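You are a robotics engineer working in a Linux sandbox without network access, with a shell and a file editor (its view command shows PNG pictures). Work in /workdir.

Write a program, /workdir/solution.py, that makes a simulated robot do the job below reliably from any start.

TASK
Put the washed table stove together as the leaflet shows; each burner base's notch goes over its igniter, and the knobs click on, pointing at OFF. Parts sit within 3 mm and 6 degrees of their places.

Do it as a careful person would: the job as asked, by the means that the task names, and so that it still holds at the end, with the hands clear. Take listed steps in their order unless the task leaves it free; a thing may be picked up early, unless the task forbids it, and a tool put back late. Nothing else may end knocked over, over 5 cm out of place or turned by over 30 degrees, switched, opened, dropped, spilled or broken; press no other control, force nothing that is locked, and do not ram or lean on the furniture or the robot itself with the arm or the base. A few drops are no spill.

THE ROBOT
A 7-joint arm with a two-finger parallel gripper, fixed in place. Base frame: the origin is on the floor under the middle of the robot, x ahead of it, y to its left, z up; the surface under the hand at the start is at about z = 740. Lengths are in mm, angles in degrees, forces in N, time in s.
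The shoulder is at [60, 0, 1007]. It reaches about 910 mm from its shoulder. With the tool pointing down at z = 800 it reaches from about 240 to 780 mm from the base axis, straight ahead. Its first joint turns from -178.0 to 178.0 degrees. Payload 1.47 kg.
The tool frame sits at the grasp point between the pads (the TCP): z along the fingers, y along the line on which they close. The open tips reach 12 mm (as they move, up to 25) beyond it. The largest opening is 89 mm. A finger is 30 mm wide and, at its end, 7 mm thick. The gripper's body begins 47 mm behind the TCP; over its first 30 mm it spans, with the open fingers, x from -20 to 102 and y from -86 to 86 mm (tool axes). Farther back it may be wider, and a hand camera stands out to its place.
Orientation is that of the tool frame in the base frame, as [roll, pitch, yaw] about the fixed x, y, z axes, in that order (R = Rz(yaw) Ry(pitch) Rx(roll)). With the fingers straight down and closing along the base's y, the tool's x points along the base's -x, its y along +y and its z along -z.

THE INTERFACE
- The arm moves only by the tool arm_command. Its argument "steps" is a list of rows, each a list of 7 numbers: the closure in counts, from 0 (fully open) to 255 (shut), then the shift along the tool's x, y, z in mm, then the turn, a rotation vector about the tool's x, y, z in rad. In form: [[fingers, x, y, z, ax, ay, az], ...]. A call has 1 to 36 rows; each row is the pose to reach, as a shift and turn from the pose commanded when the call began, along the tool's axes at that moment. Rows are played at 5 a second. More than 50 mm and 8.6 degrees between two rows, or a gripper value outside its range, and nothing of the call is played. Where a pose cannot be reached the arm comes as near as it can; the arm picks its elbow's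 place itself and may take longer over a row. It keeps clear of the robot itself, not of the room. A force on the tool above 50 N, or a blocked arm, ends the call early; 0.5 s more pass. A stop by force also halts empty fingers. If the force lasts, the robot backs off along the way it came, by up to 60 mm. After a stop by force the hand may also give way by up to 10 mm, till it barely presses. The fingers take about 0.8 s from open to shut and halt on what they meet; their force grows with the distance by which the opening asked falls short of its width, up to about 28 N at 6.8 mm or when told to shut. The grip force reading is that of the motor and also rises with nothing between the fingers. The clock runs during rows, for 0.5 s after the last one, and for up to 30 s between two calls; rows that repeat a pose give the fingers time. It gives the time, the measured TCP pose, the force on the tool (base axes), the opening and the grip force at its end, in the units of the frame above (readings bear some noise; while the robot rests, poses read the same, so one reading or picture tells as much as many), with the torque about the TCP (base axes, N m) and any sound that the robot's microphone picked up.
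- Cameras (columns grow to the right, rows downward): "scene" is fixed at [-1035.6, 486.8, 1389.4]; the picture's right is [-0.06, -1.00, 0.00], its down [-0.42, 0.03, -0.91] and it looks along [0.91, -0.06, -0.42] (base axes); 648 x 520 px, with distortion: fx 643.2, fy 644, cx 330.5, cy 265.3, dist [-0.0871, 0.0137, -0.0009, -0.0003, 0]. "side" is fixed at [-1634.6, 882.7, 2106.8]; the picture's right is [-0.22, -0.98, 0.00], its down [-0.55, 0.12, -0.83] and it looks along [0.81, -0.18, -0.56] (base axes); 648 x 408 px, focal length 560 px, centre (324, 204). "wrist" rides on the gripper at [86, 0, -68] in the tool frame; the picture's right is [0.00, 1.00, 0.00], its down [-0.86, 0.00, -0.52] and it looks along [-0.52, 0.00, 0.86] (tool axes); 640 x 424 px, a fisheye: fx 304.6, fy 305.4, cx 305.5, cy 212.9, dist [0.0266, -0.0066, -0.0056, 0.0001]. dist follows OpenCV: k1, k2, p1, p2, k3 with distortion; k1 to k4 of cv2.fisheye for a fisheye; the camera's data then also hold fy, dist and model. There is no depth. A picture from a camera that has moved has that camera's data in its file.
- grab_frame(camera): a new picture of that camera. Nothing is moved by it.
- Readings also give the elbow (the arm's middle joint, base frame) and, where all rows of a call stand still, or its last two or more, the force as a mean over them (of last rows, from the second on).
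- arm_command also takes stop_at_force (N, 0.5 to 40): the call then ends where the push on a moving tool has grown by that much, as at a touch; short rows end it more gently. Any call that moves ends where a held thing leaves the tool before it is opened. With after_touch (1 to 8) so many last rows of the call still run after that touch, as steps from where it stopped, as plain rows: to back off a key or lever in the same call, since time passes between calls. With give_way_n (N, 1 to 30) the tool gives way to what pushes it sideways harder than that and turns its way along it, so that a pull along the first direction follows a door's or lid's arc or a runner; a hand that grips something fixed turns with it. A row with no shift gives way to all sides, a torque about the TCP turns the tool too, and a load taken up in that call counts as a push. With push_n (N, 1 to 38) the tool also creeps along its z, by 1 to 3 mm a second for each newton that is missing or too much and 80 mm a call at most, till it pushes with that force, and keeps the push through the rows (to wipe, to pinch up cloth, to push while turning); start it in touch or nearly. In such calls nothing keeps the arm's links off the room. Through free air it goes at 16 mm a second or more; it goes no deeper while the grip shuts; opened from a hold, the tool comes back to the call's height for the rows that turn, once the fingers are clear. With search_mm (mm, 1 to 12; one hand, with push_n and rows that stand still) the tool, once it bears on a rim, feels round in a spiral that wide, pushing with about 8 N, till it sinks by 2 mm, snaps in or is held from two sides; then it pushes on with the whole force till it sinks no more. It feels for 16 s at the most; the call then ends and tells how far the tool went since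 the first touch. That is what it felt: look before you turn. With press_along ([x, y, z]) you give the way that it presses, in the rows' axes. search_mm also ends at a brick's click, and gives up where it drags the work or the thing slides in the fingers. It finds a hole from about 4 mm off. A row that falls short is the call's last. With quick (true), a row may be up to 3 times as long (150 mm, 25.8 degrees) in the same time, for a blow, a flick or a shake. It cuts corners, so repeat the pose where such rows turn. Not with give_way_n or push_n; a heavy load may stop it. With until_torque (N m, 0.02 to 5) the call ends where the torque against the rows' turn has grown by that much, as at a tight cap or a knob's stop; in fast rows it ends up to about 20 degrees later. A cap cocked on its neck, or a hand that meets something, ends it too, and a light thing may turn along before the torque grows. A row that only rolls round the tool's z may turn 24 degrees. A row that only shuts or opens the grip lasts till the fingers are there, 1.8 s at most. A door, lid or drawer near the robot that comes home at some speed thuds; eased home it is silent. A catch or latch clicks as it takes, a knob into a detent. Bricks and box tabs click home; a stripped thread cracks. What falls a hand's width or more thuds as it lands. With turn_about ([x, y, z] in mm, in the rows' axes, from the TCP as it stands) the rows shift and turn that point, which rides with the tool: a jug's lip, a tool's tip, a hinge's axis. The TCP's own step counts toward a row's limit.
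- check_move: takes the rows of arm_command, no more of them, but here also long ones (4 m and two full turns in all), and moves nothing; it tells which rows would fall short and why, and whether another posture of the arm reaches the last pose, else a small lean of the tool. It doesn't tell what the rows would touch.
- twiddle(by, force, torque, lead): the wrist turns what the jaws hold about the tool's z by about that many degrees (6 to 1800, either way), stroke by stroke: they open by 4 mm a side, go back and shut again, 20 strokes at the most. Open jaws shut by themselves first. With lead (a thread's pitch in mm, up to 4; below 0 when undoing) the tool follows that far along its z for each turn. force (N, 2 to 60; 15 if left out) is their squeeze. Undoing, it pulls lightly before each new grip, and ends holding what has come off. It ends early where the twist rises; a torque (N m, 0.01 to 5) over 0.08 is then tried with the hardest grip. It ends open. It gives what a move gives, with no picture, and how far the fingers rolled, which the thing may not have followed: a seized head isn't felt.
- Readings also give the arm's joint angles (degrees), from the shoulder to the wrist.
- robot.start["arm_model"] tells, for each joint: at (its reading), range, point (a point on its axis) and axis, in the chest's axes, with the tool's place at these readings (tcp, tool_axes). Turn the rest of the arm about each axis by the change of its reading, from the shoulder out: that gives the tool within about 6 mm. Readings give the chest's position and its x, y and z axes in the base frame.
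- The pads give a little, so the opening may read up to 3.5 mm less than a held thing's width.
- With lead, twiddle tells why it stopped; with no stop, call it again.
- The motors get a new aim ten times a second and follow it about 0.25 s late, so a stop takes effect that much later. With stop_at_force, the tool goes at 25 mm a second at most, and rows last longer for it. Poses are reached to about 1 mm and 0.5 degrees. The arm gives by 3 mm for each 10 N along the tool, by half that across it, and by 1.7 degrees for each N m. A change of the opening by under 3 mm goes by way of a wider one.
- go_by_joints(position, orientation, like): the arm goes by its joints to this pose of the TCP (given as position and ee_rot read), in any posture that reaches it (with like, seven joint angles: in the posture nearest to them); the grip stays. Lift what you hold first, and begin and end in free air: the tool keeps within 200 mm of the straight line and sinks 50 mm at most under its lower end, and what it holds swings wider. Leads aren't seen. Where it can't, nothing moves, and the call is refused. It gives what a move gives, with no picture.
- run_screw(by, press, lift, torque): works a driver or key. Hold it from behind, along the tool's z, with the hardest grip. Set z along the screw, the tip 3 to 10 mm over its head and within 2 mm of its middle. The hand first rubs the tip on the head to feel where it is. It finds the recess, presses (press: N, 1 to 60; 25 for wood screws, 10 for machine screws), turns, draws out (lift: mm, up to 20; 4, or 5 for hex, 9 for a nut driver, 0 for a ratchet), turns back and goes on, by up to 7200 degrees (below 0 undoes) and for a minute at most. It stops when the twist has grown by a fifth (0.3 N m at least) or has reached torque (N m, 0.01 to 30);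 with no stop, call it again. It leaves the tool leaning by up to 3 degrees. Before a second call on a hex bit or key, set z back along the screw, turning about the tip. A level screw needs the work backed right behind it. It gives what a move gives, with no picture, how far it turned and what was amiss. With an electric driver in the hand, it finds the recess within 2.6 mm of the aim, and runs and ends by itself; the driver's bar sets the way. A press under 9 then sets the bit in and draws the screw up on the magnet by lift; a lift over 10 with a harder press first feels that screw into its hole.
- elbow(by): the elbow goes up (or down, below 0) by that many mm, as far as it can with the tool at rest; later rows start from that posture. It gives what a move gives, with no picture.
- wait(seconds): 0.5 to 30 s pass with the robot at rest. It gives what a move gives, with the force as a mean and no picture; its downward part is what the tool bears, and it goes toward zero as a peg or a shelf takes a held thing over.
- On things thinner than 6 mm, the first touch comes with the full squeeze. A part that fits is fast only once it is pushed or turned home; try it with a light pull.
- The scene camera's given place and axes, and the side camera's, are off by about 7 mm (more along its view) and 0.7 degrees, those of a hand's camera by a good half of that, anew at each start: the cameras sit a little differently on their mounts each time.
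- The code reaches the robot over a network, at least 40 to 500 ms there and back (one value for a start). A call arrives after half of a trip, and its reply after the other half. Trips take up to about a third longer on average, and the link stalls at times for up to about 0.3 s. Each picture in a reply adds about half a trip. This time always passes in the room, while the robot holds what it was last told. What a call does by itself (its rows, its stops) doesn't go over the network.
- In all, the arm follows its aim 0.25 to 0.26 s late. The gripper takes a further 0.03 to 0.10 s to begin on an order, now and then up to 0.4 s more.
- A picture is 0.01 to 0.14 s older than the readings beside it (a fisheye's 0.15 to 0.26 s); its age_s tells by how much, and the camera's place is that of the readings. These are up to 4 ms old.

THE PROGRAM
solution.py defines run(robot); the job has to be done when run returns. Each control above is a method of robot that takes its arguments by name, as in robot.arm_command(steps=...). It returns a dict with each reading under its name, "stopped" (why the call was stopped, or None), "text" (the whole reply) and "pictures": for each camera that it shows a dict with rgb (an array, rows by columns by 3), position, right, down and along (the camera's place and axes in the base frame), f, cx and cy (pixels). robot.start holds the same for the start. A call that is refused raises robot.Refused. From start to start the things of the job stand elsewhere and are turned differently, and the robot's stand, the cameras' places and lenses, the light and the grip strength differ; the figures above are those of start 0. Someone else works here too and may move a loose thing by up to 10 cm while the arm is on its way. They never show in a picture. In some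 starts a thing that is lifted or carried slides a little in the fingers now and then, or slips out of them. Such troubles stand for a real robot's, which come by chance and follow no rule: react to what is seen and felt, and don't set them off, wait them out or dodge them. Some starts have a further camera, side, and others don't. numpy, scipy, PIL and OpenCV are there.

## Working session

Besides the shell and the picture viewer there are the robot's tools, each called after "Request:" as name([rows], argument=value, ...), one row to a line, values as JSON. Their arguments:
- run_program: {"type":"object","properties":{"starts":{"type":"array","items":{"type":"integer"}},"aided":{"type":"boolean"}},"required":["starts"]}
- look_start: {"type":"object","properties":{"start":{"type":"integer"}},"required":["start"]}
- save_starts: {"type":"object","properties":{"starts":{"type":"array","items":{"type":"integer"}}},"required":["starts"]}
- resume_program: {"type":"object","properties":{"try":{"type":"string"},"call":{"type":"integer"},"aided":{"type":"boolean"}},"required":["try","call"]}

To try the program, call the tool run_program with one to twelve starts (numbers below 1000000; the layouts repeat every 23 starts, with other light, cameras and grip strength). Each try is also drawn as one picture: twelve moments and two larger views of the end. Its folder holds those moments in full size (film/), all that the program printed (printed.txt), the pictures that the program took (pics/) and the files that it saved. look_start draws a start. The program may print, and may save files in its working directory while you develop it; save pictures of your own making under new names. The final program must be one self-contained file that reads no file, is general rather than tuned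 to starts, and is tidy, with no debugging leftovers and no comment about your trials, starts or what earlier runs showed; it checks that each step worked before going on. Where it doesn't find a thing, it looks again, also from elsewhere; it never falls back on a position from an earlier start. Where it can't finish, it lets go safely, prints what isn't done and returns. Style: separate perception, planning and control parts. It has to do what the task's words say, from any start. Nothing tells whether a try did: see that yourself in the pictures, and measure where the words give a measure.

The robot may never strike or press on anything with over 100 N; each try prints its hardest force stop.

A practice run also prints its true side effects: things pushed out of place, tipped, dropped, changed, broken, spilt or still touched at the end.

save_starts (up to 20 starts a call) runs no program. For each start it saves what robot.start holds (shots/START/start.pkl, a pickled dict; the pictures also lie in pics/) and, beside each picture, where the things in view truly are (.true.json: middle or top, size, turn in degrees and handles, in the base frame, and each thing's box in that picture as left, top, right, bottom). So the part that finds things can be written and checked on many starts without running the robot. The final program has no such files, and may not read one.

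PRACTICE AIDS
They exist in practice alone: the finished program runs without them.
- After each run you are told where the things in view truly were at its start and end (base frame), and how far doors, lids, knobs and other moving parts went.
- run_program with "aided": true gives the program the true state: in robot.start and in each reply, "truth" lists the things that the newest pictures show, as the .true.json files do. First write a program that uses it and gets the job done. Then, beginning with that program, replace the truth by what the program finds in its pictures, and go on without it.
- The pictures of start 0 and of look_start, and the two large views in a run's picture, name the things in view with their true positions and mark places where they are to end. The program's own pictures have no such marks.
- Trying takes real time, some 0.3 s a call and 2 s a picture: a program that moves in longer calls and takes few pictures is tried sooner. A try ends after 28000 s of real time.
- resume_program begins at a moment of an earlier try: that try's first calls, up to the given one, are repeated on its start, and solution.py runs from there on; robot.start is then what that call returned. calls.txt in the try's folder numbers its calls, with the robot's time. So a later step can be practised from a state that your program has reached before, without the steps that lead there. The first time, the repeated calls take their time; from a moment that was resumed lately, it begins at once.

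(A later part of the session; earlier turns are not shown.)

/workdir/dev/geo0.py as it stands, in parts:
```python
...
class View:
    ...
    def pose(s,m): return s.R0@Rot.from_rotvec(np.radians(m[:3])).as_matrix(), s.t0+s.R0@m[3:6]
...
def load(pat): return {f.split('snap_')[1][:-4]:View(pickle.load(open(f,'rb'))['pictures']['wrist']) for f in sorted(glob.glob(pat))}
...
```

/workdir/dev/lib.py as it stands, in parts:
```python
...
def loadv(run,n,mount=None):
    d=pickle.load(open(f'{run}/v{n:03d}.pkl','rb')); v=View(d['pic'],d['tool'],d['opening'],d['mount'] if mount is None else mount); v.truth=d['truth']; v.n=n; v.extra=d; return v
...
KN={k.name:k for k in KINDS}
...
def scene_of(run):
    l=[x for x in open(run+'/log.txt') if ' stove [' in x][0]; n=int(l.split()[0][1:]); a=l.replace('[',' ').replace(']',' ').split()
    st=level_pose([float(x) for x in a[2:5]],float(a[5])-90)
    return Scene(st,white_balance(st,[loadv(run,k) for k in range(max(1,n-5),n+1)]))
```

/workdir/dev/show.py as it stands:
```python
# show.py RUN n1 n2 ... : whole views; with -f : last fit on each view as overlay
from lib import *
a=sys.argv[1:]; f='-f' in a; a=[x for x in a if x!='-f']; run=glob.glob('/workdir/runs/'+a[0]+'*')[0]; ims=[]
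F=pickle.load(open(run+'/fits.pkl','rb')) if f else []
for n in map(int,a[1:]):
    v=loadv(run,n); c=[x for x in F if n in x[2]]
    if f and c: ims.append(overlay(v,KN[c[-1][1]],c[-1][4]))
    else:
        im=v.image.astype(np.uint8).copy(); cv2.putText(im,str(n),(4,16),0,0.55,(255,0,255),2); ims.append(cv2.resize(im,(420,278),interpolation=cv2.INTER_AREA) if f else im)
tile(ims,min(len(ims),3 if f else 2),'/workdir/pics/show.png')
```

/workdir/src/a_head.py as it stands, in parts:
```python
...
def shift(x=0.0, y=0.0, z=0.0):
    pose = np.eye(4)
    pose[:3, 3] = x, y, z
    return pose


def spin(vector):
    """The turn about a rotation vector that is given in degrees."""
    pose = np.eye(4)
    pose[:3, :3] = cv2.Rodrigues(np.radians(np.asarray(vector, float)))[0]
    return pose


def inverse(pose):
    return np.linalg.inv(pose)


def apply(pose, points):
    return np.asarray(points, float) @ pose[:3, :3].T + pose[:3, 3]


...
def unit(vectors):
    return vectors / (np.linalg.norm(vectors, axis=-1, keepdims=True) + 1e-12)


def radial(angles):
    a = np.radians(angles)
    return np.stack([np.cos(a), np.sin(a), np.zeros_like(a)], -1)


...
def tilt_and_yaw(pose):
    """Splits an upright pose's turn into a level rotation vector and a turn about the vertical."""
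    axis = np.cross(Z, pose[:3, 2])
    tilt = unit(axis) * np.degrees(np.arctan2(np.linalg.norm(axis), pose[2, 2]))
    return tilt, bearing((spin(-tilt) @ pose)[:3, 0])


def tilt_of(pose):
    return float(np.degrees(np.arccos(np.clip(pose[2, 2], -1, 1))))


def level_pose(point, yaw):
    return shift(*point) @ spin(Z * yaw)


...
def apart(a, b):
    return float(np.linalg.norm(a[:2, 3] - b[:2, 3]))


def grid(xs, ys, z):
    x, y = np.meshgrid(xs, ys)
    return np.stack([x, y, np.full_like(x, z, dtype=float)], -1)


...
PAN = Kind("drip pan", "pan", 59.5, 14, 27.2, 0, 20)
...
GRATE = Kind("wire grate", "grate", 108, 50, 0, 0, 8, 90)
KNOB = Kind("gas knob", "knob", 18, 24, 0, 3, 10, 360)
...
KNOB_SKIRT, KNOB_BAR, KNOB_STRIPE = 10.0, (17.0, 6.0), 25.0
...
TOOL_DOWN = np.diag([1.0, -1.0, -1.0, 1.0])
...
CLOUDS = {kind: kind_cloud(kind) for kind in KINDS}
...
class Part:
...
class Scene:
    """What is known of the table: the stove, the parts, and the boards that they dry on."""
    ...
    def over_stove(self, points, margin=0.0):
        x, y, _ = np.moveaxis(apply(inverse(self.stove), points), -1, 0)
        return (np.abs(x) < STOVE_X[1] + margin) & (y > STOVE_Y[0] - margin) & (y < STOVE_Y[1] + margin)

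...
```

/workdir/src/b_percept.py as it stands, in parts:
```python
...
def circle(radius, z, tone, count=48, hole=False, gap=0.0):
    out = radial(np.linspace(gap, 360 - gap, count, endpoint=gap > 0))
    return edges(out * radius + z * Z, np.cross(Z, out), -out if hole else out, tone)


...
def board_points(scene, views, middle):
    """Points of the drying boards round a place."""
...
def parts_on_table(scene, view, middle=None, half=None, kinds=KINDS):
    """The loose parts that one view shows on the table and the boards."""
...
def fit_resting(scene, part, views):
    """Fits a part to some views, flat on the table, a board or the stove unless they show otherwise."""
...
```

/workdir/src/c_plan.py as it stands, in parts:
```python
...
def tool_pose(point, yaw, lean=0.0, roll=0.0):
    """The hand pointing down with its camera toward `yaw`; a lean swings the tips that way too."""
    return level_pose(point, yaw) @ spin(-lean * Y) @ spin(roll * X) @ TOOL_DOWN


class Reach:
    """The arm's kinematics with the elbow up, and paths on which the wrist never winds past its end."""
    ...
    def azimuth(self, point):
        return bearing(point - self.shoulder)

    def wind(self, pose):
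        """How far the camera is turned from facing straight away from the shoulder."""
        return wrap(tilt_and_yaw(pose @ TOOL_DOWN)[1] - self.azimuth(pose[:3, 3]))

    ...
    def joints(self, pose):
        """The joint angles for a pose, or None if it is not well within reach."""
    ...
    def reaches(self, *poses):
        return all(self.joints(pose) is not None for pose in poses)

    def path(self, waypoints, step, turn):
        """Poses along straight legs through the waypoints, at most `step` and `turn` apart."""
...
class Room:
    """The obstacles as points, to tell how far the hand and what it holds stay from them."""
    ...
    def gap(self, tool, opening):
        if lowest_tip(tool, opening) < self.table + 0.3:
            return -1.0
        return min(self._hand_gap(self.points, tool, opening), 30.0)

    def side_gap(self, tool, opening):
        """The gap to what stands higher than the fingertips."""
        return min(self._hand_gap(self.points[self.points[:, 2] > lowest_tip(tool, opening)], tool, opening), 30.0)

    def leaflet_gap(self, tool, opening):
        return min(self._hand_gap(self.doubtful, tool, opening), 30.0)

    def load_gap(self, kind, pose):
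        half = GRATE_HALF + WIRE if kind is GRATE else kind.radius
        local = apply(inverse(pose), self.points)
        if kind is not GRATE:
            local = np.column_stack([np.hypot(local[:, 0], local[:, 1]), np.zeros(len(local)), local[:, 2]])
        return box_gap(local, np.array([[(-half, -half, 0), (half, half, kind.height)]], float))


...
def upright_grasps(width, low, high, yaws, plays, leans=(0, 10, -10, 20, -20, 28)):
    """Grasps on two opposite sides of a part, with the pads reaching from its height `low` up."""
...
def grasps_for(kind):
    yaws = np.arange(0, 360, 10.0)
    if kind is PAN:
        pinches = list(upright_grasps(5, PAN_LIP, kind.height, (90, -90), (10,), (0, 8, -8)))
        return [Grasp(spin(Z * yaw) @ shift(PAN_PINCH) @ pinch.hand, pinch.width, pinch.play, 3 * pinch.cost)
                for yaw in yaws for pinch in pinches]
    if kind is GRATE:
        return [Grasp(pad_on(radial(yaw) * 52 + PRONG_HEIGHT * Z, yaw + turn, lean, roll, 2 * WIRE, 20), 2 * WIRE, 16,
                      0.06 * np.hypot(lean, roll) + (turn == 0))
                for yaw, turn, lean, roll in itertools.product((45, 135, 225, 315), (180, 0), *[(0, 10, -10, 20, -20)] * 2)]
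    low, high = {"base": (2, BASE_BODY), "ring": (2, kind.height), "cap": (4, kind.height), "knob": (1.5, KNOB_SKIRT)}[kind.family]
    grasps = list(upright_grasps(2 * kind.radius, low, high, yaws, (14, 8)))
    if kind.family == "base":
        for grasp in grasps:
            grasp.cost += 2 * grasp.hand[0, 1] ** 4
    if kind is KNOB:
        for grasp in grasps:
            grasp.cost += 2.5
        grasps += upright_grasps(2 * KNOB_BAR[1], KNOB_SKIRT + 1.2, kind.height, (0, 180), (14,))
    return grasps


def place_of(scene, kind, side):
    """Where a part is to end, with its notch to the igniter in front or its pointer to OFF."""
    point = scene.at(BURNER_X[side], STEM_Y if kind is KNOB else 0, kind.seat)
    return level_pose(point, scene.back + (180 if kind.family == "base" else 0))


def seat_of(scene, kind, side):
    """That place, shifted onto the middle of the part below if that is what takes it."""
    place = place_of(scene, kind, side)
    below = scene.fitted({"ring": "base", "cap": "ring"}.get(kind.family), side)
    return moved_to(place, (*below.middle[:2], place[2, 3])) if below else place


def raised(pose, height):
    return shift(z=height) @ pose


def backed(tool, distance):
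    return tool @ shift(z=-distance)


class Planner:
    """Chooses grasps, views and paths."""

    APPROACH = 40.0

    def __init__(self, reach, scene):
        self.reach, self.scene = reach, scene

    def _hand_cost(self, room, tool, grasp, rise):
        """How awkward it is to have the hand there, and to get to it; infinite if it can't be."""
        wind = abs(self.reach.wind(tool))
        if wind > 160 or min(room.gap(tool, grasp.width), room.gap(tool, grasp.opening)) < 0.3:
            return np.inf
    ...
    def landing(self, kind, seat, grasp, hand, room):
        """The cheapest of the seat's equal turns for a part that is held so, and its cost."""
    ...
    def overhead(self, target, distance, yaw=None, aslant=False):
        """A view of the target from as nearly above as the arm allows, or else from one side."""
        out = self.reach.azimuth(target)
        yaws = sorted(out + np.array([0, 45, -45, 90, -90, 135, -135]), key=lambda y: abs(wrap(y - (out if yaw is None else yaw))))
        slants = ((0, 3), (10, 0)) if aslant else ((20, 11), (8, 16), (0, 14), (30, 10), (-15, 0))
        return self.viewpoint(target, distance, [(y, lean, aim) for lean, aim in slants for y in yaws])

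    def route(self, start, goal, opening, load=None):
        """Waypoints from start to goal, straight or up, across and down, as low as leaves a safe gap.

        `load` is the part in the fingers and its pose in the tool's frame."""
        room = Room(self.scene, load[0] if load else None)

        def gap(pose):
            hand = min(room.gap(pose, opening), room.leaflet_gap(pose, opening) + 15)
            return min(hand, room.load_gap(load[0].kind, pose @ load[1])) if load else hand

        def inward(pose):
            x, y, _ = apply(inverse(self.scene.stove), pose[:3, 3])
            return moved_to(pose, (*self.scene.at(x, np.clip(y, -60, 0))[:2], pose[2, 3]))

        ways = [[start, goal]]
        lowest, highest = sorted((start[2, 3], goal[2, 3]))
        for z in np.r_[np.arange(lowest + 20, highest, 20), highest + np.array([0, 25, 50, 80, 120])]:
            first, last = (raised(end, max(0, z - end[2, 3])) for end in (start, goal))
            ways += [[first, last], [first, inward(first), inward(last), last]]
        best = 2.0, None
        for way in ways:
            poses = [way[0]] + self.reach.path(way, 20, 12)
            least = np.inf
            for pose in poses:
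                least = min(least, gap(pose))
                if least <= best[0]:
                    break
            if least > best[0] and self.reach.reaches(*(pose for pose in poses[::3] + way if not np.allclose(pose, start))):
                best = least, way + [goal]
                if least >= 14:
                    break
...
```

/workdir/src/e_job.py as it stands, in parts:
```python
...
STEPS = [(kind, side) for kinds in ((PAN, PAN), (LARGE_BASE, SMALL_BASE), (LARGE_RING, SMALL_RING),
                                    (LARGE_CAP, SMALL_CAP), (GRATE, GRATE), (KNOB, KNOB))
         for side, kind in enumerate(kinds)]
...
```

```bash
cd /workdir; sed -n '/gas knob 0/,$p' runs/017_start20/log.txt | cut -c1-170 | head -30; sed -n '/wire grate 1/,/gas knob 0/p' runs/017_start5/log.txt | cut -c1-170; sed -n '/wire grate 1/,/gas knob 0/p' runs/017_start57/log.txt | cut -c1-170; cd dev; python3 show.py 017_start20 76 79 80 81; cat t5.py
```

```text
v75 == gas knob 0 467.60 13
v75  elbow 41.10
v76  first err(0.9 1.1 0.6 y0 t0.5/0) 1.00
v76  TROUBLE no grasp is in reach and clear
v76 == gas knob 0 481.30 13
v76  elbow 42.10
v77  first err(0.7 1.2 0.4 y-0 t0.3/0) 1.00
v77  TROUBLE no grasp is in reach and clear
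v77 == gas knob 0 497.00 13
v77  elbow 42.70
v78  first err(0.9 1.2 0.6 y-0 t0.5/0) 1.00
v78  TROUBLE no grasp is in reach and clear
v78 == gas knob 0 512.40 13
v78  elbow 44.70
v79  first err(0.8 1.2 0.7 y-0 t0.5/0) 1.00
v79  elbow 40.10
v80  second err(0.8 1.2 0.4 y-1 t0.0/0) 1.00 1.00 z -0.00 cost 4.10 14 wind -105.31
v80  TROUBLE the fingers met something
v80 == gas knob 0 533.00 13
v80  elbow 42.70
v81  first err(0.9 1.1 0.6 y-0 t0.3/0) 1.00
v81  TROUBLE no grasp is in reach and clear
v81 == gas knob 0 548.00 13
v81  elbow 41.20
v82  first err(0.9 1.1 0.5 y0 t0.5/0) 1.00
v82  TROUBLE no grasp is in reach and clear
v82 == gas knob 0 564.90 13
v82  elbow 42.40
v83  first err(0.8 1.2 0.5 y-0 t0.4/0) 1.00
v83  TROUBLE no grasp is in reach and clear
v74 == wire grate 1 477.40 12
v75  first err(0.1 1.2 -0.1 y0 t4.4/4) 0.92
v76  second err(0.3 1.1 -0.1 y0 t4.6/4) 0.90 1.00 z 6.11 cost 0.00 16 wind -21.84
v76  shut 6.70 [-0.28 0.10 -0.72] [-0.26 -0.09 0.03]
v77  closed rel(0.23 0.16 -0.21 | -0.0 0.0 0.0 s0.87 v0.62)
v77  TROUBLE no clear way was found
v77 == wire grate 1 509.50 12
v78  first err(1.0 0.4 0.1 y0 t4.4/4) 0.92
v79  second err(1.0 0.3 0.2 y0 t4.6/4) 0.88 1.00 z 6.36 cost 0.00 16 wind -21.72
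v79  shut 6.90 [1.0 0.11 0.44] [0.07 0.25 0.04]
v80  closed rel(0.04 0.14 -0.01 | 0.0 -0.1 0.1 s0.91 v0.61)
v80  TROUBLE no clear way was found
v80 == wire grate 1 538.90 12
v81  first err(0.6 1.2 0.1 y0 t4.4/4) 0.93
v82  second err(0.7 1.2 0.2 y0 t4.4/4) 0.83 1.00 z 6.41 cost 0.60 16 wind -21.72
v82  shut 6.50 [0.42 0.36 0.85] [-0.09 0.31 0.08]
v83  closed rel(-0.08 0.17 0.08 | -0.1 -0.1 0.0 s0.90 v0.65)
v84  hover rel(-4.72 0.36 4.49 | -0.1 -4.9 -0.0 s0.98 v0.67) 6.50
v84  down [-0.38 -0.28 0.65] [0.80 0.20 -2.8] {}
v86  check True [-0.21 0.13 0.31] 0.07 -0.08 0.96 err(0.1 1.1 0.2 y-0 t0.1/0)
v86 == gas knob 0 573.40 12
v105 -- audit wire grate 1
v107  check True [-0.46 -0.20 0.29] 0.04 -0.10 0.94 err(0.1 0.7 0.2 y-0 t0.0/0)
v67 == wire grate 1 463.90 12
v68  first err(-1.1 0.8 0.4 y0 t0.1/0) 0.94
v69  second err(-0.8 0.3 0.3 y0 t0.0/0) 0.88 1.00 z 8.01 cost 0.00 16 wind 44.76
v69  shut 6.90 [-0.29 -1.3 1.4] [0.05 -0.26 0.28]
v70  closed rel(0.20 -0.89 -0.03 | 0.1 0.1 0.3 s0.65 v0.61)
v70  TROUBLE the arm was stopped in row 8: the held thing left the tool; the commanded pose is now the measured one
v70  lost at [284.2 49.0 73.6] from [407.9 78.8 -58.0]
v70 == wire grate 1 487.50 12
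v72  gone err(-95.2 85.9 -3.8 y13 t0.0/0)
v73  round [('wire grate', np.float64(0.89), 'err(-0.9 0.9 0.1 y0 t0.1/0)')]
v74  first err(-0.8 1.2 0.5 y0 t0.0/0) 0.92
v75  second err(-0.7 1.0 0.2 y0 t0.0/0) 0.86 1.00 z 7.99 cost 0.00 16 wind 44.89
v75  shut 6.70 [0.40 0.22 -0.48] [-0.06 -0.25 0.25]
v76  closed rel(0.08 0.46 -0.01 | 0.0 0.0 0.1 s0.62 v0.61)
v77  hover rel(0.02 0.20 -0.05 | -0.1 -0.1 -0.0 s0.87 v0.62) 6.70
v77  down [-0.62 -0.13 0.06] [-0.20 0.40 -3.3] {}
v79  check True [-0.18 -0.63 0.42] 0.07 0.08 0.92 err(-0.1 0.7 0.7 y-0 t0.1/0)
v79 == gas knob 0 537.40 13
v98 -- audit wire grate 1
v100  check True [-0.20 -0.53 0.37] 0.17 0.03 0.93 err(-0.1 0.7 0.6 y-0 t0.2/0)
from lib import *
import json
# plan grasps on the true layouts of all 23 starts (tilt direction unknown -> level)
def truth(s):
    T={}
    for f in glob.glob(f'/workdir/shots/{s}/pics/*.true.json'):
        for t in json.load(open(f))['things']: T[(t['name'],tuple(t['centre']))]=t
    return list(T.values())
K={k.name:k for k in KINDS}
STEPS=[(PAN,0),(PAN,1),(LARGE_BASE,0),(SMALL_BASE,1),(LARGE_RING,0),(SMALL_RING,1),(LARGE_CAP,0),(SMALL_CAP,1),(GRATE,0),(GRATE,1),(KNOB,0),(KNOB,1)]
for s in range(int(sys.argv[1]),23,2):
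    T=truth(s); st=[t for t in T if t['name']=='table stove'][0]
    S=pickle.load(open(f'/workdir/shots/{s}/start.pkl','rb'))
    sc=Scene(level_pose((*st['centre'][:2],806),st['yaw'])@shift(y=19.5))
    for t in T:
        if t['name'] in K:
            k=K[t['name']]; sc.parts.append(Part(k,level_pose((*t['centre'][:2],max(740,t['centre'][2]-k.height/2)),t['yaw']+{'base':-90,'knob':90}.get(k.family,0))))
    P=Planner(Reach(S),sc); out=[]; t0=time.time()
    for k,side in STEPS:
        c=sorted([p for p in sc.parts if p.kind is k and p.side is None],key=lambda p:apply(inverse(sc.stove),p.middle)[0])
        if not c: out.append('-'); continue
        p=c[0]; seat=seat_of(sc,k,side); g=P.grasp(p,seat)
        if g is None: out.append('NONE:'+k.name); p.side=side;p.pose=seat; continue
        room=Room(sc,p); c1=P._hand_cost(room,p.pose@g.hand,g,60); c2,land=P.landing(k,seat,g,g.hand,room)
        out.append('%s%.0f/%.0f/%.0f'%(k.family[0],g.cost,c1,c2)); p.side=side;p.pose=land
    print(s,'%.0fs'%(time.time()-t0),' '.join(out))
```

View /workdir/pics/show.png

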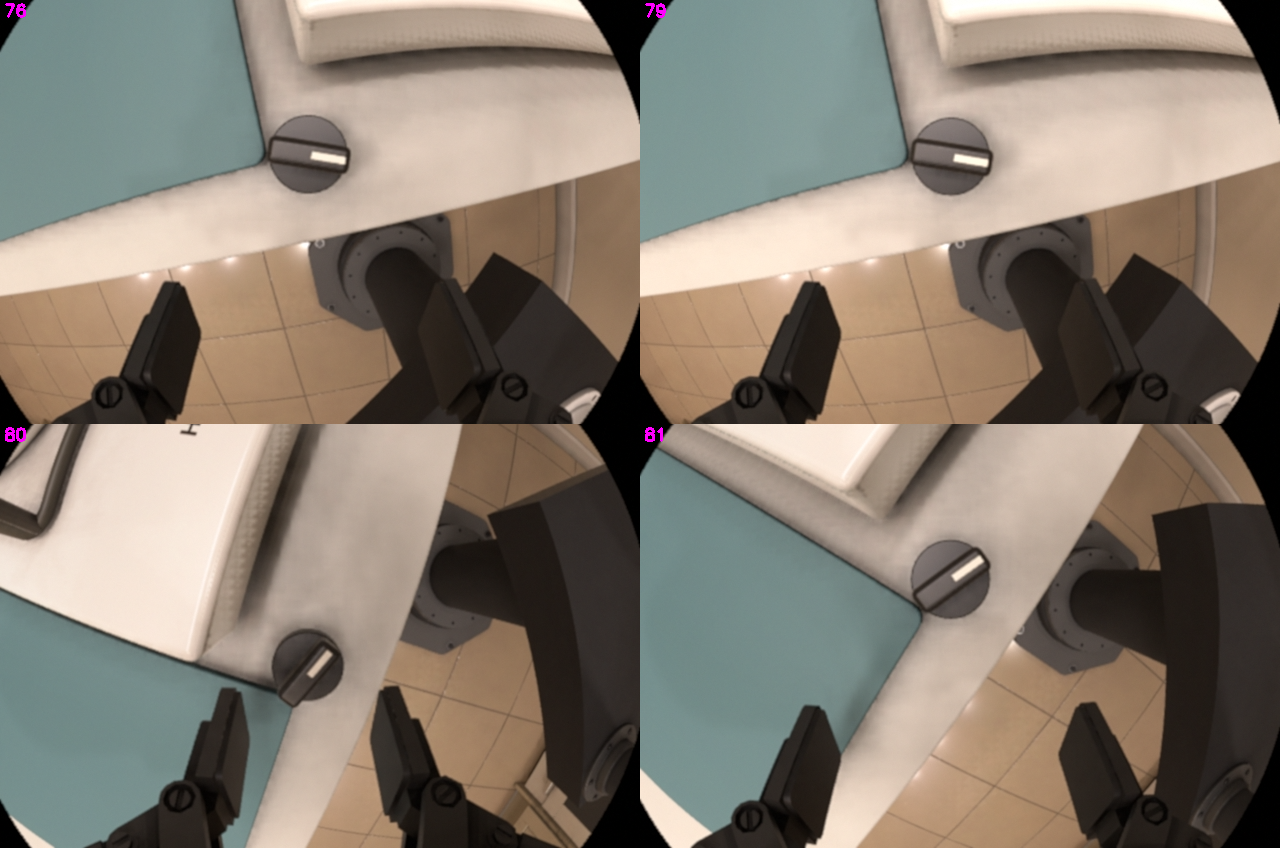

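```bash
cd /workdir/dev; cat > t13.py <<'EOF'
from lib import *
run='../runs/017_start20'; sc=scene_of(run); S=pickle.load(open('/workdir/shots/20/start.pkl','rb'))
for k,side in STEPS[:10]: sc.parts.append(Part(k,place_of(sc,k,side),side=side))
v=loadv(run,76); v.scene=sc
f=parts_on_table(sc,v,np.array([141,388,750.]),130); print([(p.kind.name,p.middle,p.support) for p in f])
for n in range(7,12):
    w=loadv(run,n); w.scene=sc
    print(n,[(p.kind.name,round(p.support,2),p.middle) for p in parts_on_table(sc,w) if min([np.linalg.norm(p.middle-t['centre']) for t in w.truth if t['name']==p.kind.name]+[99])>12])
p=[p for p in f if p.kind is KNOB][0]; p.pose=fit_resting(sc,p,[v]).pose; sc.parts.append(p); sc.boards=board_points(sc,[v],p.middle)
print('knob in stove frame',apply(inverse(sc.stove),p.pose[:3,3]),tilt_and_yaw(inverse(sc.stove)@p.pose))
P=Planner(Reach(S),sc); room=Room(sc,p); seat=seat_of(sc,KNOB,0)
for g in grasps_for(KNOB):
    t=p.pose@g.hand; yaw=tilt_and_yaw(g.hand@TOOL_DOWN)[1]
    c1=P._hand_cost(room,t,g,86); c2=P.landing(KNOB,seat,g,g.hand,room)[0]
    if g.width<20 or (c1<1e9 and tilt_of(g.hand@TOOL_DOWN)<11 and g.play==14): print('w%.0f yaw %.0f lean %.0f play %d wind %.0f/%.0f gap %.1f %.1f side %.1f reach %s c1 %.1f c2 %.1f landgap %.1f %.1f %s'%(g.width,yaw,tilt_of(g.hand@TOOL_DOWN),g.play,P.reach.wind(t),P.reach.wind(seat@g.hand),room.gap(t,g.width),room.gap(t,g.opening),room.side_gap(t,g.opening),P.reach.reaches(t),c1,c2,room.gap(seat@g.hand,g.width),room.gap(seat@g.hand,g.opening),P.reach.reaches(seat@g.hand)))
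EOF
python3 t13.py
```

```text
[('gas knob', array([141.89, 389.13, 752.67]), np.float64(0.9999499024052004))]
7 []
8 [('small burner cap', np.float64(0.72), array([698.77, -31.11, 755.05]))]
9 []
10 []
11 []
knob in stove frame [-205.28 -183.71  -66.  ] (array([ 0.,  0., -0.]), -21.792961596299836)
w12 yaw 0 lean 0 play 14 wind -145/-15 gap -5.0 -8.7 side -8.7 reach True c1 inf c2 0.0 landgap 6.1 13.1 True
w12 yaw 0 lean 10 play 14 wind -145/-15 gap -5.0 -7.6 side -7.6 reach True c1 inf c2 0.0 landgap 6.7 13.4 True
w12 yaw 0 lean 10 play 14 wind -145/-15 gap -4.0 -6.4 side -6.4 reach True c1 inf c2 0.0 landgap 6.7 13.4 True
w12 yaw 0 lean 20 play 14 wind -145/-15 gap -5.0 -6.5 side -6.5 reach True c1 inf c2 0.0 landgap 7.0 13.5 True
w12 yaw 0 lean 20 play 14 wind -145/-15 gap -1.8 -5.4 side -5.4 reach False c1 inf c2 2.9 landgap 4.2 4.2 True
w12 yaw 0 lean 28 play 14 wind -145/-16 gap -3.5 -4.4 side -4.4 reach True c1 inf c2 inf landgap 7.4 13.7 False
w12 yaw 180 lean 0 play 14 wind 35/165 gap -5.0 -8.7 side -8.7 reach True c1 inf c2 inf landgap 6.1 13.1 False
w12 yaw 180 lean 10 play 14 wind 35/165 gap -4.0 -6.4 side -6.4 reach True c1 inf c2 inf landgap 6.7 13.4 False
w12 yaw 180 lean 10 play 14 wind 35/165 gap -5.0 -7.6 side -7.6 reach True c1 inf c2 inf landgap 6.7 13.4 True
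w12 yaw 180 lean 20 play 14 wind 35/165 gap -1.8 -5.4 side -5.4 reach False c1 inf c2 inf landgap 7.0 13.5 False
w12 yaw 180 lean 20 play 14 wind 35/165 gap -5.0 -6.5 side -6.5 reach True c1 inf c2 inf landgap 7.0 13.5 True
w12 yaw 180 lean 28 play 14 wind 36/165 gap -0.1 -3.2 side -3.2 reach False c1 inf c2 inf landgap 7.4 13.7 False
```

```bash
cd /workdir/dev; cat > t14.py <<'EOF'
from lib import *
import json
def truth(s):
    T={}
    for f in glob.glob(f'/workdir/shots/{s}/pics/*.true.json'):
        for t in json.load(open(f))['things']: T[(t['name'],tuple(t['centre']))]=t
    return list(T.values())
if __name__=='__main__':
  for t in truth(20): print({k:v for k,v in t.items() if k!='box'}) if 'board' in t['name'] or 'leaf' in t['name'] else None
  im=np.full((900,1500,3),255,np.uint8); P=lambda p:(int(750+p[0]),int(550-p[1]))
  col={'pan':(150,150,150),'base':(0,0,255),'ring':(0,170,220),'cap':(0,0,0),'grate':(0,150,0),'knob':(255,0,200)}
  for s in range(23):
    T=truth(s); st=[t for t in T if t['name']=='table stove'][0]; sp=level_pose((*st['centre'][:2],806),st['yaw'])@shift(y=19.5); I=inverse(sp)
    S=pickle.load(open(f'/workdir/shots/{s}/start.pkl','rb'))
    print(s,st['centre'][:2],st['yaw'],len([t for t in T if t['name'] in KN]),[(t['name'][:5],apply(I,t['centre'])[:2].round(),round(t['yaw']-st['yaw'])) for t in T if 'board' in t['name']],[(t['name'],t['tilt']) for t in T if t.get('tilt',0)>2 and t['name'] in KN])
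    cv2.drawMarker(im,P(apply(I,(0,0,0))),(255,0,0),0,10)
    for t in T:
        if t['name'] in KN:
            k=KN[t['name']]; cv2.circle(im,P(apply(I,t['centre'])),int(k.radius) if k.radius<40 else 8,col[k.family],1 if k.radius<40 else -1)
        if 'board' in t['name']:
            b=level_pose(t['centre'],t['yaw']); c=apply(I@b,[(a*t['size'][0]/2,c*t['size'][1]/2,0) for a,c in((-1,-1),(1,-1),(1,1),(-1,1))]); cv2.polylines(im,[np.array([P(x) for x in c])],True,(200,200,120),1)
  cv2.rectangle(im,P((-200,94)),P((200,-146)),(0,0,0),2); cv2.imwrite('/workdir/pics/lay.png',im)
EOF
python3 t14.py
```

```text
{'name': 'small burner board', 'centre': [630.0, 93.0, 744.0], 'size': [262.0, 322.0, 8.0], 'yaw': -45.0, 'tilt': 0, 'foot_top_z': [740.0, 748.0]}
0 [297.0, 466.0] -45.0 12 [('small', array([361., -29.]), -2)] []
1 [367.0, 396.0] -45.0 12 [('large', array([-352.,  -32.]), 1)] [('wire grate', 3)]
2 [283.0, 452.0] -46.0 12 [('small', array([354.,   2.]), 1)] [('drip pan', 8), ('gas knob', 20), ('gas knob', 17)]
3 [289.0, 461.0] -44.0 12 [('small', array([356., -21.]), -1)] []
4 [539.0, 170.0] -90.0 12 [('small', array([355., -24.]), 0)] [('wire grate', 5)]
5 [367.0, 396.0] -45.0 12 [('small', array([356., -31.]), 2)] [('wire grate', 4)]
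6 [358.0, 383.0] -44.0 12 [('large', array([-357.,   -3.]), -1)] [('wire grate', 5)]
7 [540.0, 170.0] -90.0 12 [('large', array([-355.,  -24.]), 0)] [('wire grate', 5)]
8 [431.0, -403.0] -135.0 12 [] [('wire grate', 4)]
9 [367.0, 396.0] -45.0 12 [('small', array([356., -24.]), 0)] [('wire grate', 4)]
10 [539.0, 20.0] -90.0 12 [('small', array([355., -24.]), 0)] [('wire grate', 3)]
11 [332.0, 431.0] -45.0 12 [('small', array([355., -24.]), 0)] [('gas knob', 15), ('gas knob', 20)]
12 [346.0, 383.0] -44.0 12 [] [('wire grate', 4)]
13 [539.0, 120.0] -90.0 12 [('small', array([355., -24.]), 0)] [('wire grate', 4)]
14 [438.0, 396.0] -45.0 12 [] [('wire grate', 4)]
15 [440.0, 20.0] -90.0 12 [('small', array([355., -24.]), 0)] [('drip pan', 7), ('wire grate', 4), ('gas knob', 19)]
16 [297.0, 396.0] -45.0 12 [('small', array([355., -25.]), 0)] [('wire grate', 4)]
17 [332.0, 431.0] -45.0 12 [] [('gas knob', 18)]
18 [261.0, 431.0] -45.0 12 [('large', array([-355.,  -24.]), 0)] [('wire grate', 3), ('gas knob', 18)]
19 [297.0, 396.0] -45.0 12 [('small', array([355., -25.]), 0)] [('wire grate', 4)]
20 [403.0, 360.0] -45.0 12 [('small', array([349., -48.]), 0)] [('drip pan', 7), ('wire grate', 5)]
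21 [342.0, 444.0] -43.0 12 [('small', array([358.,  -3.]), -2)] [('wire grate', 5), ('gas knob', 15)]
22 [261.0, 431.0] -45.0 12 [('small', array([355., -24.]), 0)] [('small burner cap', 26), ('wire grate', 5), ('gas knob', 17)]
```

View /workdir/pics/lay.png

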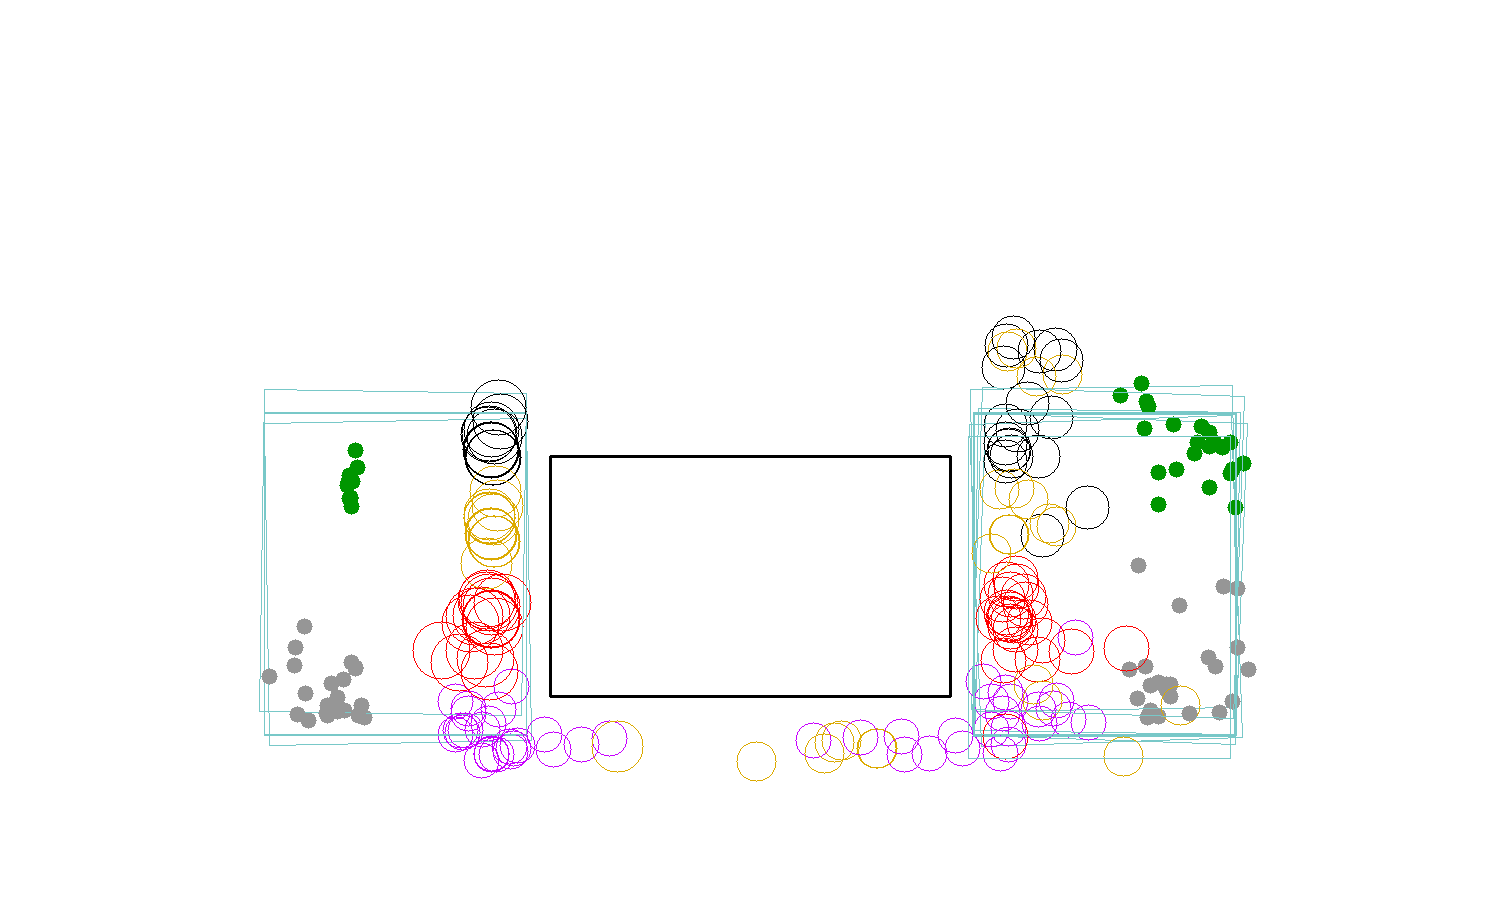

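```bash
cd /workdir; python3 - <<'EOF'
p='src/c_plan.py'; s=open(p).read()
s=s.replace('''        for grasp in grasps:
            grasp.cost += 2.5
        grasps += upright_grasps(2 * KNOB_BAR[1], KNOB_SKIRT + 1.2, kind.height, (0, 180), (14,))
''','''        grasps += upright_grasps(2 * KNOB_BAR[0], KNOB_SKIRT + 1.2, kind.height, (90, -90), (14, 8))
        for grasp in grasps:
            grasp.cost += 2.5
        grasps += upright_grasps(2 * KNOB_BAR[1], KNOB_SKIRT + 1.2, kind.height, (0, 180), (14, 8))
''')
s=s.replace('''    def route(self, start, goal, opening, load=None):''','''    def _climb(self, pose, z):
        """Waypoints from a pose up to the height z, which bend toward easy reach where they must."""
        top = raised(pose, max(0.0, z - pose[2, 3]))
        if self.reach.reaches(top):
            return [pose, top]
        out = (pose[:3, 3] - self.reach.shoulder) * (1, 1, 0)
        step = shift(*(unit(out) * np.sign(self.EASY_REACH - np.linalg.norm(out)) * 12))
        poses = [pose]
        while pose[2, 3] < z - 0.1:
            pose = raised(pose, min(20.0, z - pose[2, 3]))
            for _ in range(8):
                if not self.reach.reaches(pose):
                    pose = step @ pose
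            poses.append(pose)
        return poses

    def route(self, start, goal, opening, load=None):''')
s=s.replace('''    APPROACH = 40.0
''','''    APPROACH, EASY_REACH = 40.0, 480.0
''')
s=s.replace('''        ways = [[start, goal]]
        lowest, highest = sorted((start[2, 3], goal[2, 3]))
        for z in np.r_[np.arange(lowest + 20, highest, 20), highest + np.array([0, 25, 50, 80, 120])]:
            first, last = (raised(end, max(0, z - end[2, 3])) for end in (start, goal))
            ways += [[first, last], [first, inward(first), inward(last), last]]
        best = 2.0, None
        for way in ways:
            poses = [way[0]] + self.reach.path(way, 20, 12)
''','''        def ways():
            yield [], [start, goal], []
            lowest, highest = sorted((start[2, 3], goal[2, 3]))
            for z in np.r_[np.arange(lowest + 20, highest, 20), highest + np.array([0, 25, 50, 80, 120])]:
                ups, downs = self._climb(start, z), self._climb(goal, z)[::-1]
                up, down = ups[1:] if len(ups) > 2 else ups[-1:], downs[:-1] if len(downs) > 2 else downs[:1]
                yield up, down
                yield up + [inward(up[-1]), inward(down[0])], down

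        best = 2.0, None
        for way in ways():
            poses = [way[0]] + self.reach.path(way, 20, 12)
''')
open(p,'w').write(s)
EOF
sed -n '/def _climb/,$p' src/c_plan.py
```

```text
    def _climb(self, pose, z):
        """Waypoints from a pose up to the height z, which bend toward easy reach where they must."""
        top = raised(pose, max(0.0, z - pose[2, 3]))
        if self.reach.reaches(top):
            return [pose, top]
        out = (pose[:3, 3] - self.reach.shoulder) * (1, 1, 0)
        step = shift(*(unit(out) * np.sign(self.EASY_REACH - np.linalg.norm(out)) * 12))
        poses = [pose]
        while pose[2, 3] < z - 0.1:
            pose = raised(pose, min(20.0, z - pose[2, 3]))
            for _ in range(8):
                if not self.reach.reaches(pose):
                    pose = step @ pose
            poses.append(pose)
        return poses

    def route(self, start, goal, opening, load=None):
        """Waypoints from start to goal, straight or up, across and down, as low as leaves a safe gap.

        `load` is the part in the fingers and its pose in the tool's frame."""
        room = Room(self.scene, load[0] if load else None)

        def gap(pose):
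            hand = min(room.gap(pose, opening), room.leaflet_gap(pose, opening) + 15)
            return min(hand, room.load_gap(load[0].kind, pose @ load[1])) if load else hand

        def inward(pose):
            x, y, _ = apply(inverse(self.scene.stove), pose[:3, 3])
            return moved_to(pose, (*self.scene.at(x, np.clip(y, -60, 0))[:2], pose[2, 3]))

        def ways():
            yield [], [start, goal], []
            lowest, highest = sorted((start[2, 3], goal[2, 3]))
            for z in np.r_[np.arange(lowest + 20, highest, 20), highest + np.array([0, 25, 50, 80, 120])]:
                ups, downs = self._climb(start, z), self._climb(goal, z)[::-1]
                up, down = ups[1:] if len(ups) > 2 else ups[-1:], downs[:-1] if len(downs) > 2 else downs[:1]
                yield up, down
                yield up + [inward(up[-1]), inward(down[0])], down

        best = 2.0, None
        for way in ways():
            poses = [way[0]] + self.reach.path(way, 20, 12)
            least = np.inf
            for pose in poses:
                least = min(least, gap(pose))
                if least <= best[0]:
                    break
            if least > best[0] and self.reach.reaches(*(pose for pose in poses[::3] + way if not np.allclose(pose, start))):
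                best = least, way + [goal]
                if least >= 14:
                    break
        if best[1] is None:
            return None
        return [pose for before, pose in zip([start] + best[1], best[1]) if not np.allclose(before, pose)] or [goal]
```

```bash
cd /workdir; python3 - <<'EOF'
p='src/c_plan.py'; s=open(p).read()
a=s.index("    def _climb("); b=s.index("    def route(")
s=s[:a]+'''    def _climb(self, pose, z):
        """Waypoints up to the height z: straight above the pose, then toward easy reach if they must."""
        top = raised(pose, max(0.0, z - pose[2, 3]))
        if z <= pose[2, 3] or self.reach.reaches(top):
            return [top]
        out = (pose[:3, 3] - self.reach.shoulder) * (1, 1, 0)
        easier = shift(*(unit(out) * np.sign(self.EASY_REACH - np.linalg.norm(out)) * 12))
        poses = [pose]
        while pose[2, 3] < z - 0.1:
            pose = raised(pose, min(20.0, z - pose[2, 3]))
            for _ in range(8):
                if self.reach.reaches(pose):
                    break
                pose = easier @ pose
            poses = poses + [pose] if apart(pose, poses[0]) > 1 else [pose]
        return poses

'''+s[b:]
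a=s.index("        def ways():"); b=s.index("        best = 2.0, None")
s=s[:a]+'''        def ways():
            yield [start, goal]
            lowest, highest = sorted((start[2, 3], goal[2, 3]))
            for z in np.r_[np.arange(lowest + 20, highest, 20), highest + np.array([0, 25, 50, 80, 120])]:
                up, down = self._climb(start, z), self._climb(goal, z)[::-1]
                yield up + down
                yield up + [inward(up[-1]), inward(down[0])] + down

'''+s[b:]
open(p,'w').write(s)
EOF
cat > dev/t15.py <<'EOF'
from lib import *
from t14 import truth
# dry run of all planning on true and perturbed layouts
def make(s,rng,jit):
    T=truth(s); st=[t for t in T if t['name']=='table stove'][0]
    sc=Scene(level_pose((*st['centre'][:2],806),st['yaw'])@shift(y=19.5))
    B={}
    for t in T:
        if 'board' in t['name']: B[t['name'][0]]=level_pose(t['centre'],t['yaw'])
    I=inverse(sc.stove); yb=apply(I,next(iter(B.values()))[:3,3])[1] if B else -24
    B.setdefault('l',sc.stove@shift(-355,yb,-62)); B.setdefault('s',sc.stove@shift(355,yb,-62))
    g=grid(np.arange(-131,131.1,3),np.arange(-161,161.1,3),4).reshape(-1,3); pts=np.vstack([apply(b,g) for b in B.values()])
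    def settle(k,xy,yaw):
        # rest on table, board or its edge
        foot=74 if k is GRATE else 0.75*k.radius if k is PAN else k.radius
        for b in B.values():
            l=apply(inverse(b),(*xy,744)); o=np.abs(l[:2])-(131,161); d=o.max()
            if d<0 and (k is not GRATE or d<-25 or True): return level_pose((*xy,748),yaw)
            if d<foot:
                ax=int(o.argmax()); out=b[:3,ax]*np.sign(l[ax]); a=np.degrees(np.arctan2(8,d+foot))
                return shift(*xy,740+foot*np.sin(np.radians(a)))@spin(np.cross(Z,out)*a)@spin(Z*yaw)
        return level_pose((*xy,740),yaw)
    for t in T:
        if t['name'] in KN:
            k=KN[t['name']]; yaw=t['yaw']+{'base':-90,'knob':90}.get(k.family,0)
            if jit and k.family in('base','knob'): yaw=rng.uniform(0,360)
            sc.parts.append(Part(k,settle(k,t['centre'][:2],yaw)))
    return sc,pts,settle
def free(sc,p,pose):
    l=apply(inverse(sc.stove),pose[:3,3]); r=p.kind.radius
    if l[1]-min(r,40)<-232 or abs(l[0])>520 or l[1]>230: return False
    c=apply(pose,CLOUDS[p.kind])
    if sc.over_stove(c,8).any(): return False
    lc=apply(inverse(sc.stove),c)
    if ((np.abs(lc[:,0])<200)&(lc[:,1]>90)).any(): return False
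    return all(apart(pose,q.pose)>(r if p.kind is not GRATE else 95)+(q.kind.radius if q.kind is not GRATE else 95)+6 for q in sc.loose if q is not p)
def dry(s,seed):
    rng=np.random.default_rng(seed*100+s); sc,pts,settle=make(s,rng,seed>0)
    S=pickle.load(open(f'/workdir/shots/{s}/start.pkl','rb')); P=Planner(Reach(S),sc); bad=[]
    at=tool_pose(sc.at(0,-40,170),P.reach.azimuth(sc.at(0,-40)))
    for k,side in STEPS:
        seat=seat_of(sc,k,side); c=[p for p in sc.loose if p.kind is k]; p=min(c,key=lambda p:apart(p.pose,seat)); moved=False
        if seed and rng.random()<0.5:
            for _ in range(40):
                pose=settle(k,(p.pose[:3,3]+radial(rng.uniform(0,360))*rng.uniform(20,100))[:2],tilt_and_yaw(p.pose)[1])
                if free(sc,p,pose): p.pose=pose; moved=True; break
        def fail(w):
            l=apply(inverse(sc.stove),p.pose[:3,3]); bad.append('%s:%s%d%s(%.0f,%.0f t%.0f r%.0f)'%(w,k.family,side,'*'*moved,l[0],l[1],tilt_of(p.pose),np.linalg.norm((p.pose[:3,3]-P.reach.shoulder)[:2])))
            pickle.dump((s,sc,p,side,at),open('/tmp/fail_%d_%d_%s%d.pkl'%(s,seed,k.family,side),'wb'))
        sc.boards=pts[(np.abs(pts-p.middle)[:,:2]<90).all(1)]
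        g=P.grasp(p,seat); land=seat
        v=P.overhead(p.middle,130+0.8*k.radius,tilt_and_yaw(p.pose@g.hand@TOOL_DOWN)[1] if g else None)
        if v is None: fail('view')
        elif P.route(at,v,89) is None: fail('toview')
        else: at=v
        if g is None: fail('GRASP')
        else:
            if P.route(at,backed(p.pose@g.hand,40),89) is None: fail('toapp')
            land=P.landing(k,seat,g,g.hand,Room(sc,p))[1]
            if P.route(raised(p.pose@g.hand,k.lead_in+12),raised(land@g.hand,k.lead_in+15),g.width,(p,inverse(g.hand))) is None: fail('CARRY')
            at=backed(land@g.hand,40)
        p.side=side; p.pose=land
        v=P.overhead(p.middle,125+0.8*k.radius,tilt_and_yaw(at@TOOL_DOWN)[1])
        if v is None or P.route(at,v,89) is None: fail('insp')
        else: at=v
    return bad
if __name__=='__main__':
    for seed in map(int,sys.argv[2:]):
        for s in range(int(sys.argv[1]),23,2):
            t0=time.time(); b=dry(s,seed)
            if b: print(seed,s,'%.0fs'%(time.time()-t0),' '.join(b),flush=True)
EOF
cd dev; python3 -c "from lib import *"; time (python3 t15.py 0 0 1 2 > /tmp/a.txt 2>&1 & python3 t15.py 1 0 1 2 > /tmp/b.txt 2>&1; wait); sort -n /tmp/a.txt /tmp/b.txt
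```

```text
Still running in the background as job /tmp/bash_jobs.1000/cb2237642a96 (pid 2321).
```

```bash
sleep 120; sort -n /tmp/a.txt /tmp/b.txt; cat /tmp/bash_jobs.1000/cb2237642a96/stderr
```

```text
1 6 21s CARRY:cap0*(-252,217 t0 r781)
1 8 56s GRASP:grate1*(426,206 t3 r893)
```

```bash
sort -n /tmp/a.txt /tmp/b.txt; cat /tmp/bash_jobs.1000/cb2237642a96/stderr; cd /workdir/dev; python3 -c "
from t15 import *
import cProfile,pstats
cProfile.run('dry(5,1)','/tmp/prof')
pstats.Stats('/tmp/prof').sort_stats('cumtime').print_stats(16)" | tail -24 | cut -c1-150
```

```text
1 6 21s CARRY:cap0*(-252,217 t0 r781)
1 8 56s GRASP:grate1*(426,206 t3 r893)
2 20 25s GRASP:base1*(203,-183 t12 r385)
2 4 29s GRASP:ring1*(162,-187 t0 r312)

real	16m39.683s
user	31m28.542s
sys	0m31.049s
         3574436 function calls (3558519 primitive calls) in 27.271 seconds

   Ordered by: cumulative time
   List reduced from 322 to 16 due to restriction <16>

   ncalls  tottime  percall  cumtime  percall filename:lineno(function)
        1    0.000    0.000   27.274   27.274 {built-in method builtins.exec}
        1    0.000    0.000   27.274   27.274 <string>:1(<module>)
        1    0.020    0.020   27.273   27.273 /workdir/dev/t15.py:37(dry)
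       12    0.026    0.002   13.874    1.156 /tmp/sol_lib.py:1192(grasp)
       48    0.020    0.000   12.209    0.254 /tmp/sol_lib.py:1245(route)
      675    0.016    0.000   10.537    0.016 /tmp/sol_lib.py:1172(_hand_cost)
     5823    1.707    0.000    9.252    0.002 /tmp/sol_lib.py:1063(_hand_gap)
      446    0.004    0.000    8.880    0.020 /tmp/sol_lib.py:995(reaches)
      453    0.003    0.000    8.876    0.020 {built-in method builtins.all}
     1639    0.008    0.000    8.873    0.005 /tmp/sol_lib.py:996(<genexpr>)
     1193    0.485    0.000    8.865    0.007 /tmp/sol_lib.py:981(joints)
     3023    0.028    0.000    8.182    0.003 /tmp/sol_lib.py:1069(gap)
     1791    0.033    0.000    7.158    0.004 /tmp/sol_lib.py:1251(gap)
    12709    1.945    0.000    6.165    0.000 /tmp/sol_lib.py:1040(box_gap)
     4387    1.235    0.000    5.072    0.001 /tmp/sol_lib.py:970(_forward)
    75285    4.552    0.000    4.552    0.000 {method 'reduce' of 'numpy.ufunc' objects}
```

```bash
cd /workdir/dev; cat > t16.py <<'EOF'
from lib import *
from collections import Counter
for f in sys.argv[1:]:
    s,sc,p,side,at=pickle.load(open(f,'rb')); S=pickle.load(open(f'/workdir/shots/{s}/start.pkl','rb'))
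    for q in sc.parts: q.kind=KN[q.kind.name]
    P=Planner(Reach(S),sc); room=Room(sc,p); seat=seat_of(sc,p.kind,side); why=Counter(); rise=max(30,sc.top+20-p.pose[2,3])
    print(f,S['arm_model']['range'])
    for g in grasps_for(p.kind):
        t=p.pose@g.hand
        if abs(P.reach.wind(t))>160: w='wind'
        elif min(room.gap(t,g.width),room.gap(t,g.opening))<0.3: w='gap'
        elif min(room.side_gap(backed(t,b),g.opening) for b in (0,15,40))<1: w='side'
        elif not P.reach.reaches(t): w='reach0'
        elif not P.reach.reaches(backed(t,40)): w='reach_app'
        elif not P.reach.reaches(raised(t,rise)): w='reach_rise'
        elif P.landing(p.kind,seat,g,g.hand,room)[1] is None: w='land(wind %.0f)'%P.reach.wind(seat@g.hand)
        else: w='ok'
        why[w]+=1
        if w.startswith('reach') and why[w]<5:
            R=Reach(S); R.LOW=R.LOW-50; R.HIGH=R.HIGH+50; print('   ',w,R.joints(t),R.joints(backed(t,40)),R.joints(raised(t,rise)))
    print(dict(why))
    g=P.grasp(p,seat)
    if g:
        t=raised(p.pose@g.hand,p.kind.lead_in+12); print('cost',g.cost,'gap',room.gap(t,g.width),room.leaflet_gap(t,g.width),room.load_gap(p.kind,t@inverse(g.hand)),[ (round(room.gap(raised(t,h),g.width)),round(room.leaflet_gap(raised(t,h),g.width)),P.reach.reaches(raised(t,h))) for h in (20,40,60,80,100)])
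EOF
python3 t16.py /tmp/fail_20_2_base1.pkl /tmp/fail_4_2_ring1.pkl /tmp/fail_6_1_cap0.pkl
```

```text
/tmp/fail_20_2_base1.pkl [[-175.0, 175.0], [-116.0, 118.0], [-175.0, 175.0], [-3.0, 181.0], [-175.0, 175.0], [-95.0, 178.0], [-175.0, 175.0]]
{'gap': 386, 'wind': 46}
/tmp/fail_4_2_ring1.pkl [[-175.0, 175.0], [-116.0, 118.0], [-175.0, 175.0], [-3.0, 181.0], [-175.0, 175.0], [-95.0, 178.0], [-175.0, 175.0]]
    reach0 [  3.87  -5.85   0.   168.17  20.78   8.81 140.6 ] [  0.44 -18.24   0.   169.31  11.2   20.03 147.22] [ -0.13 -27.11   0.   165.9    7.47  32.2  150.81]
    reach0 [  3.87  -5.85   0.   168.17  20.78   8.81 140.6 ] [  0.44 -18.24   0.   169.31  11.2   20.03 147.22] [ -0.13 -27.11   0.   165.9    7.47  32.2  150.81]
    reach0 [ 12.6   -4.1    0.   164.46  89.43   3.55  80.79] [  4.72 -21.86   0.   175.68  40.97   9.4  122.17] [ -0.31 -32.97   0.   173.17  20.6   22.63 138.82]
    reach0 [ 12.6   -4.1    0.   164.46  89.43   3.55  80.79] [  4.72 -21.86   0.   175.68  40.97   9.4  122.17] [ -0.31 -32.97   0.   173.17  20.6   22.63 138.82]
{'gap': 364, 'wind': 48, 'reach0': 20}
/tmp/fail_6_1_cap0.pkl [[-175.0, 175.0], [-116.0, 118.0], [-175.0, 175.0], [-3.0, 181.0], [-175.0, 175.0], [-95.0, 178.0], [-175.0, 175.0]]
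    reach0 None None None
    reach0 None None None
    reach0 None None None
    reach0 None None None
{'gap': 278, 'reach0': 90, 'side': 12, 'ok': 4, 'wind': 48}
cost 2.24 gap 18.75043624355069 -26.823369017514096 34.28441819325124 [(19, -25, True), (17, -21, True), (14, -14, True), (16, -9, False), (22, -5, False)]
```

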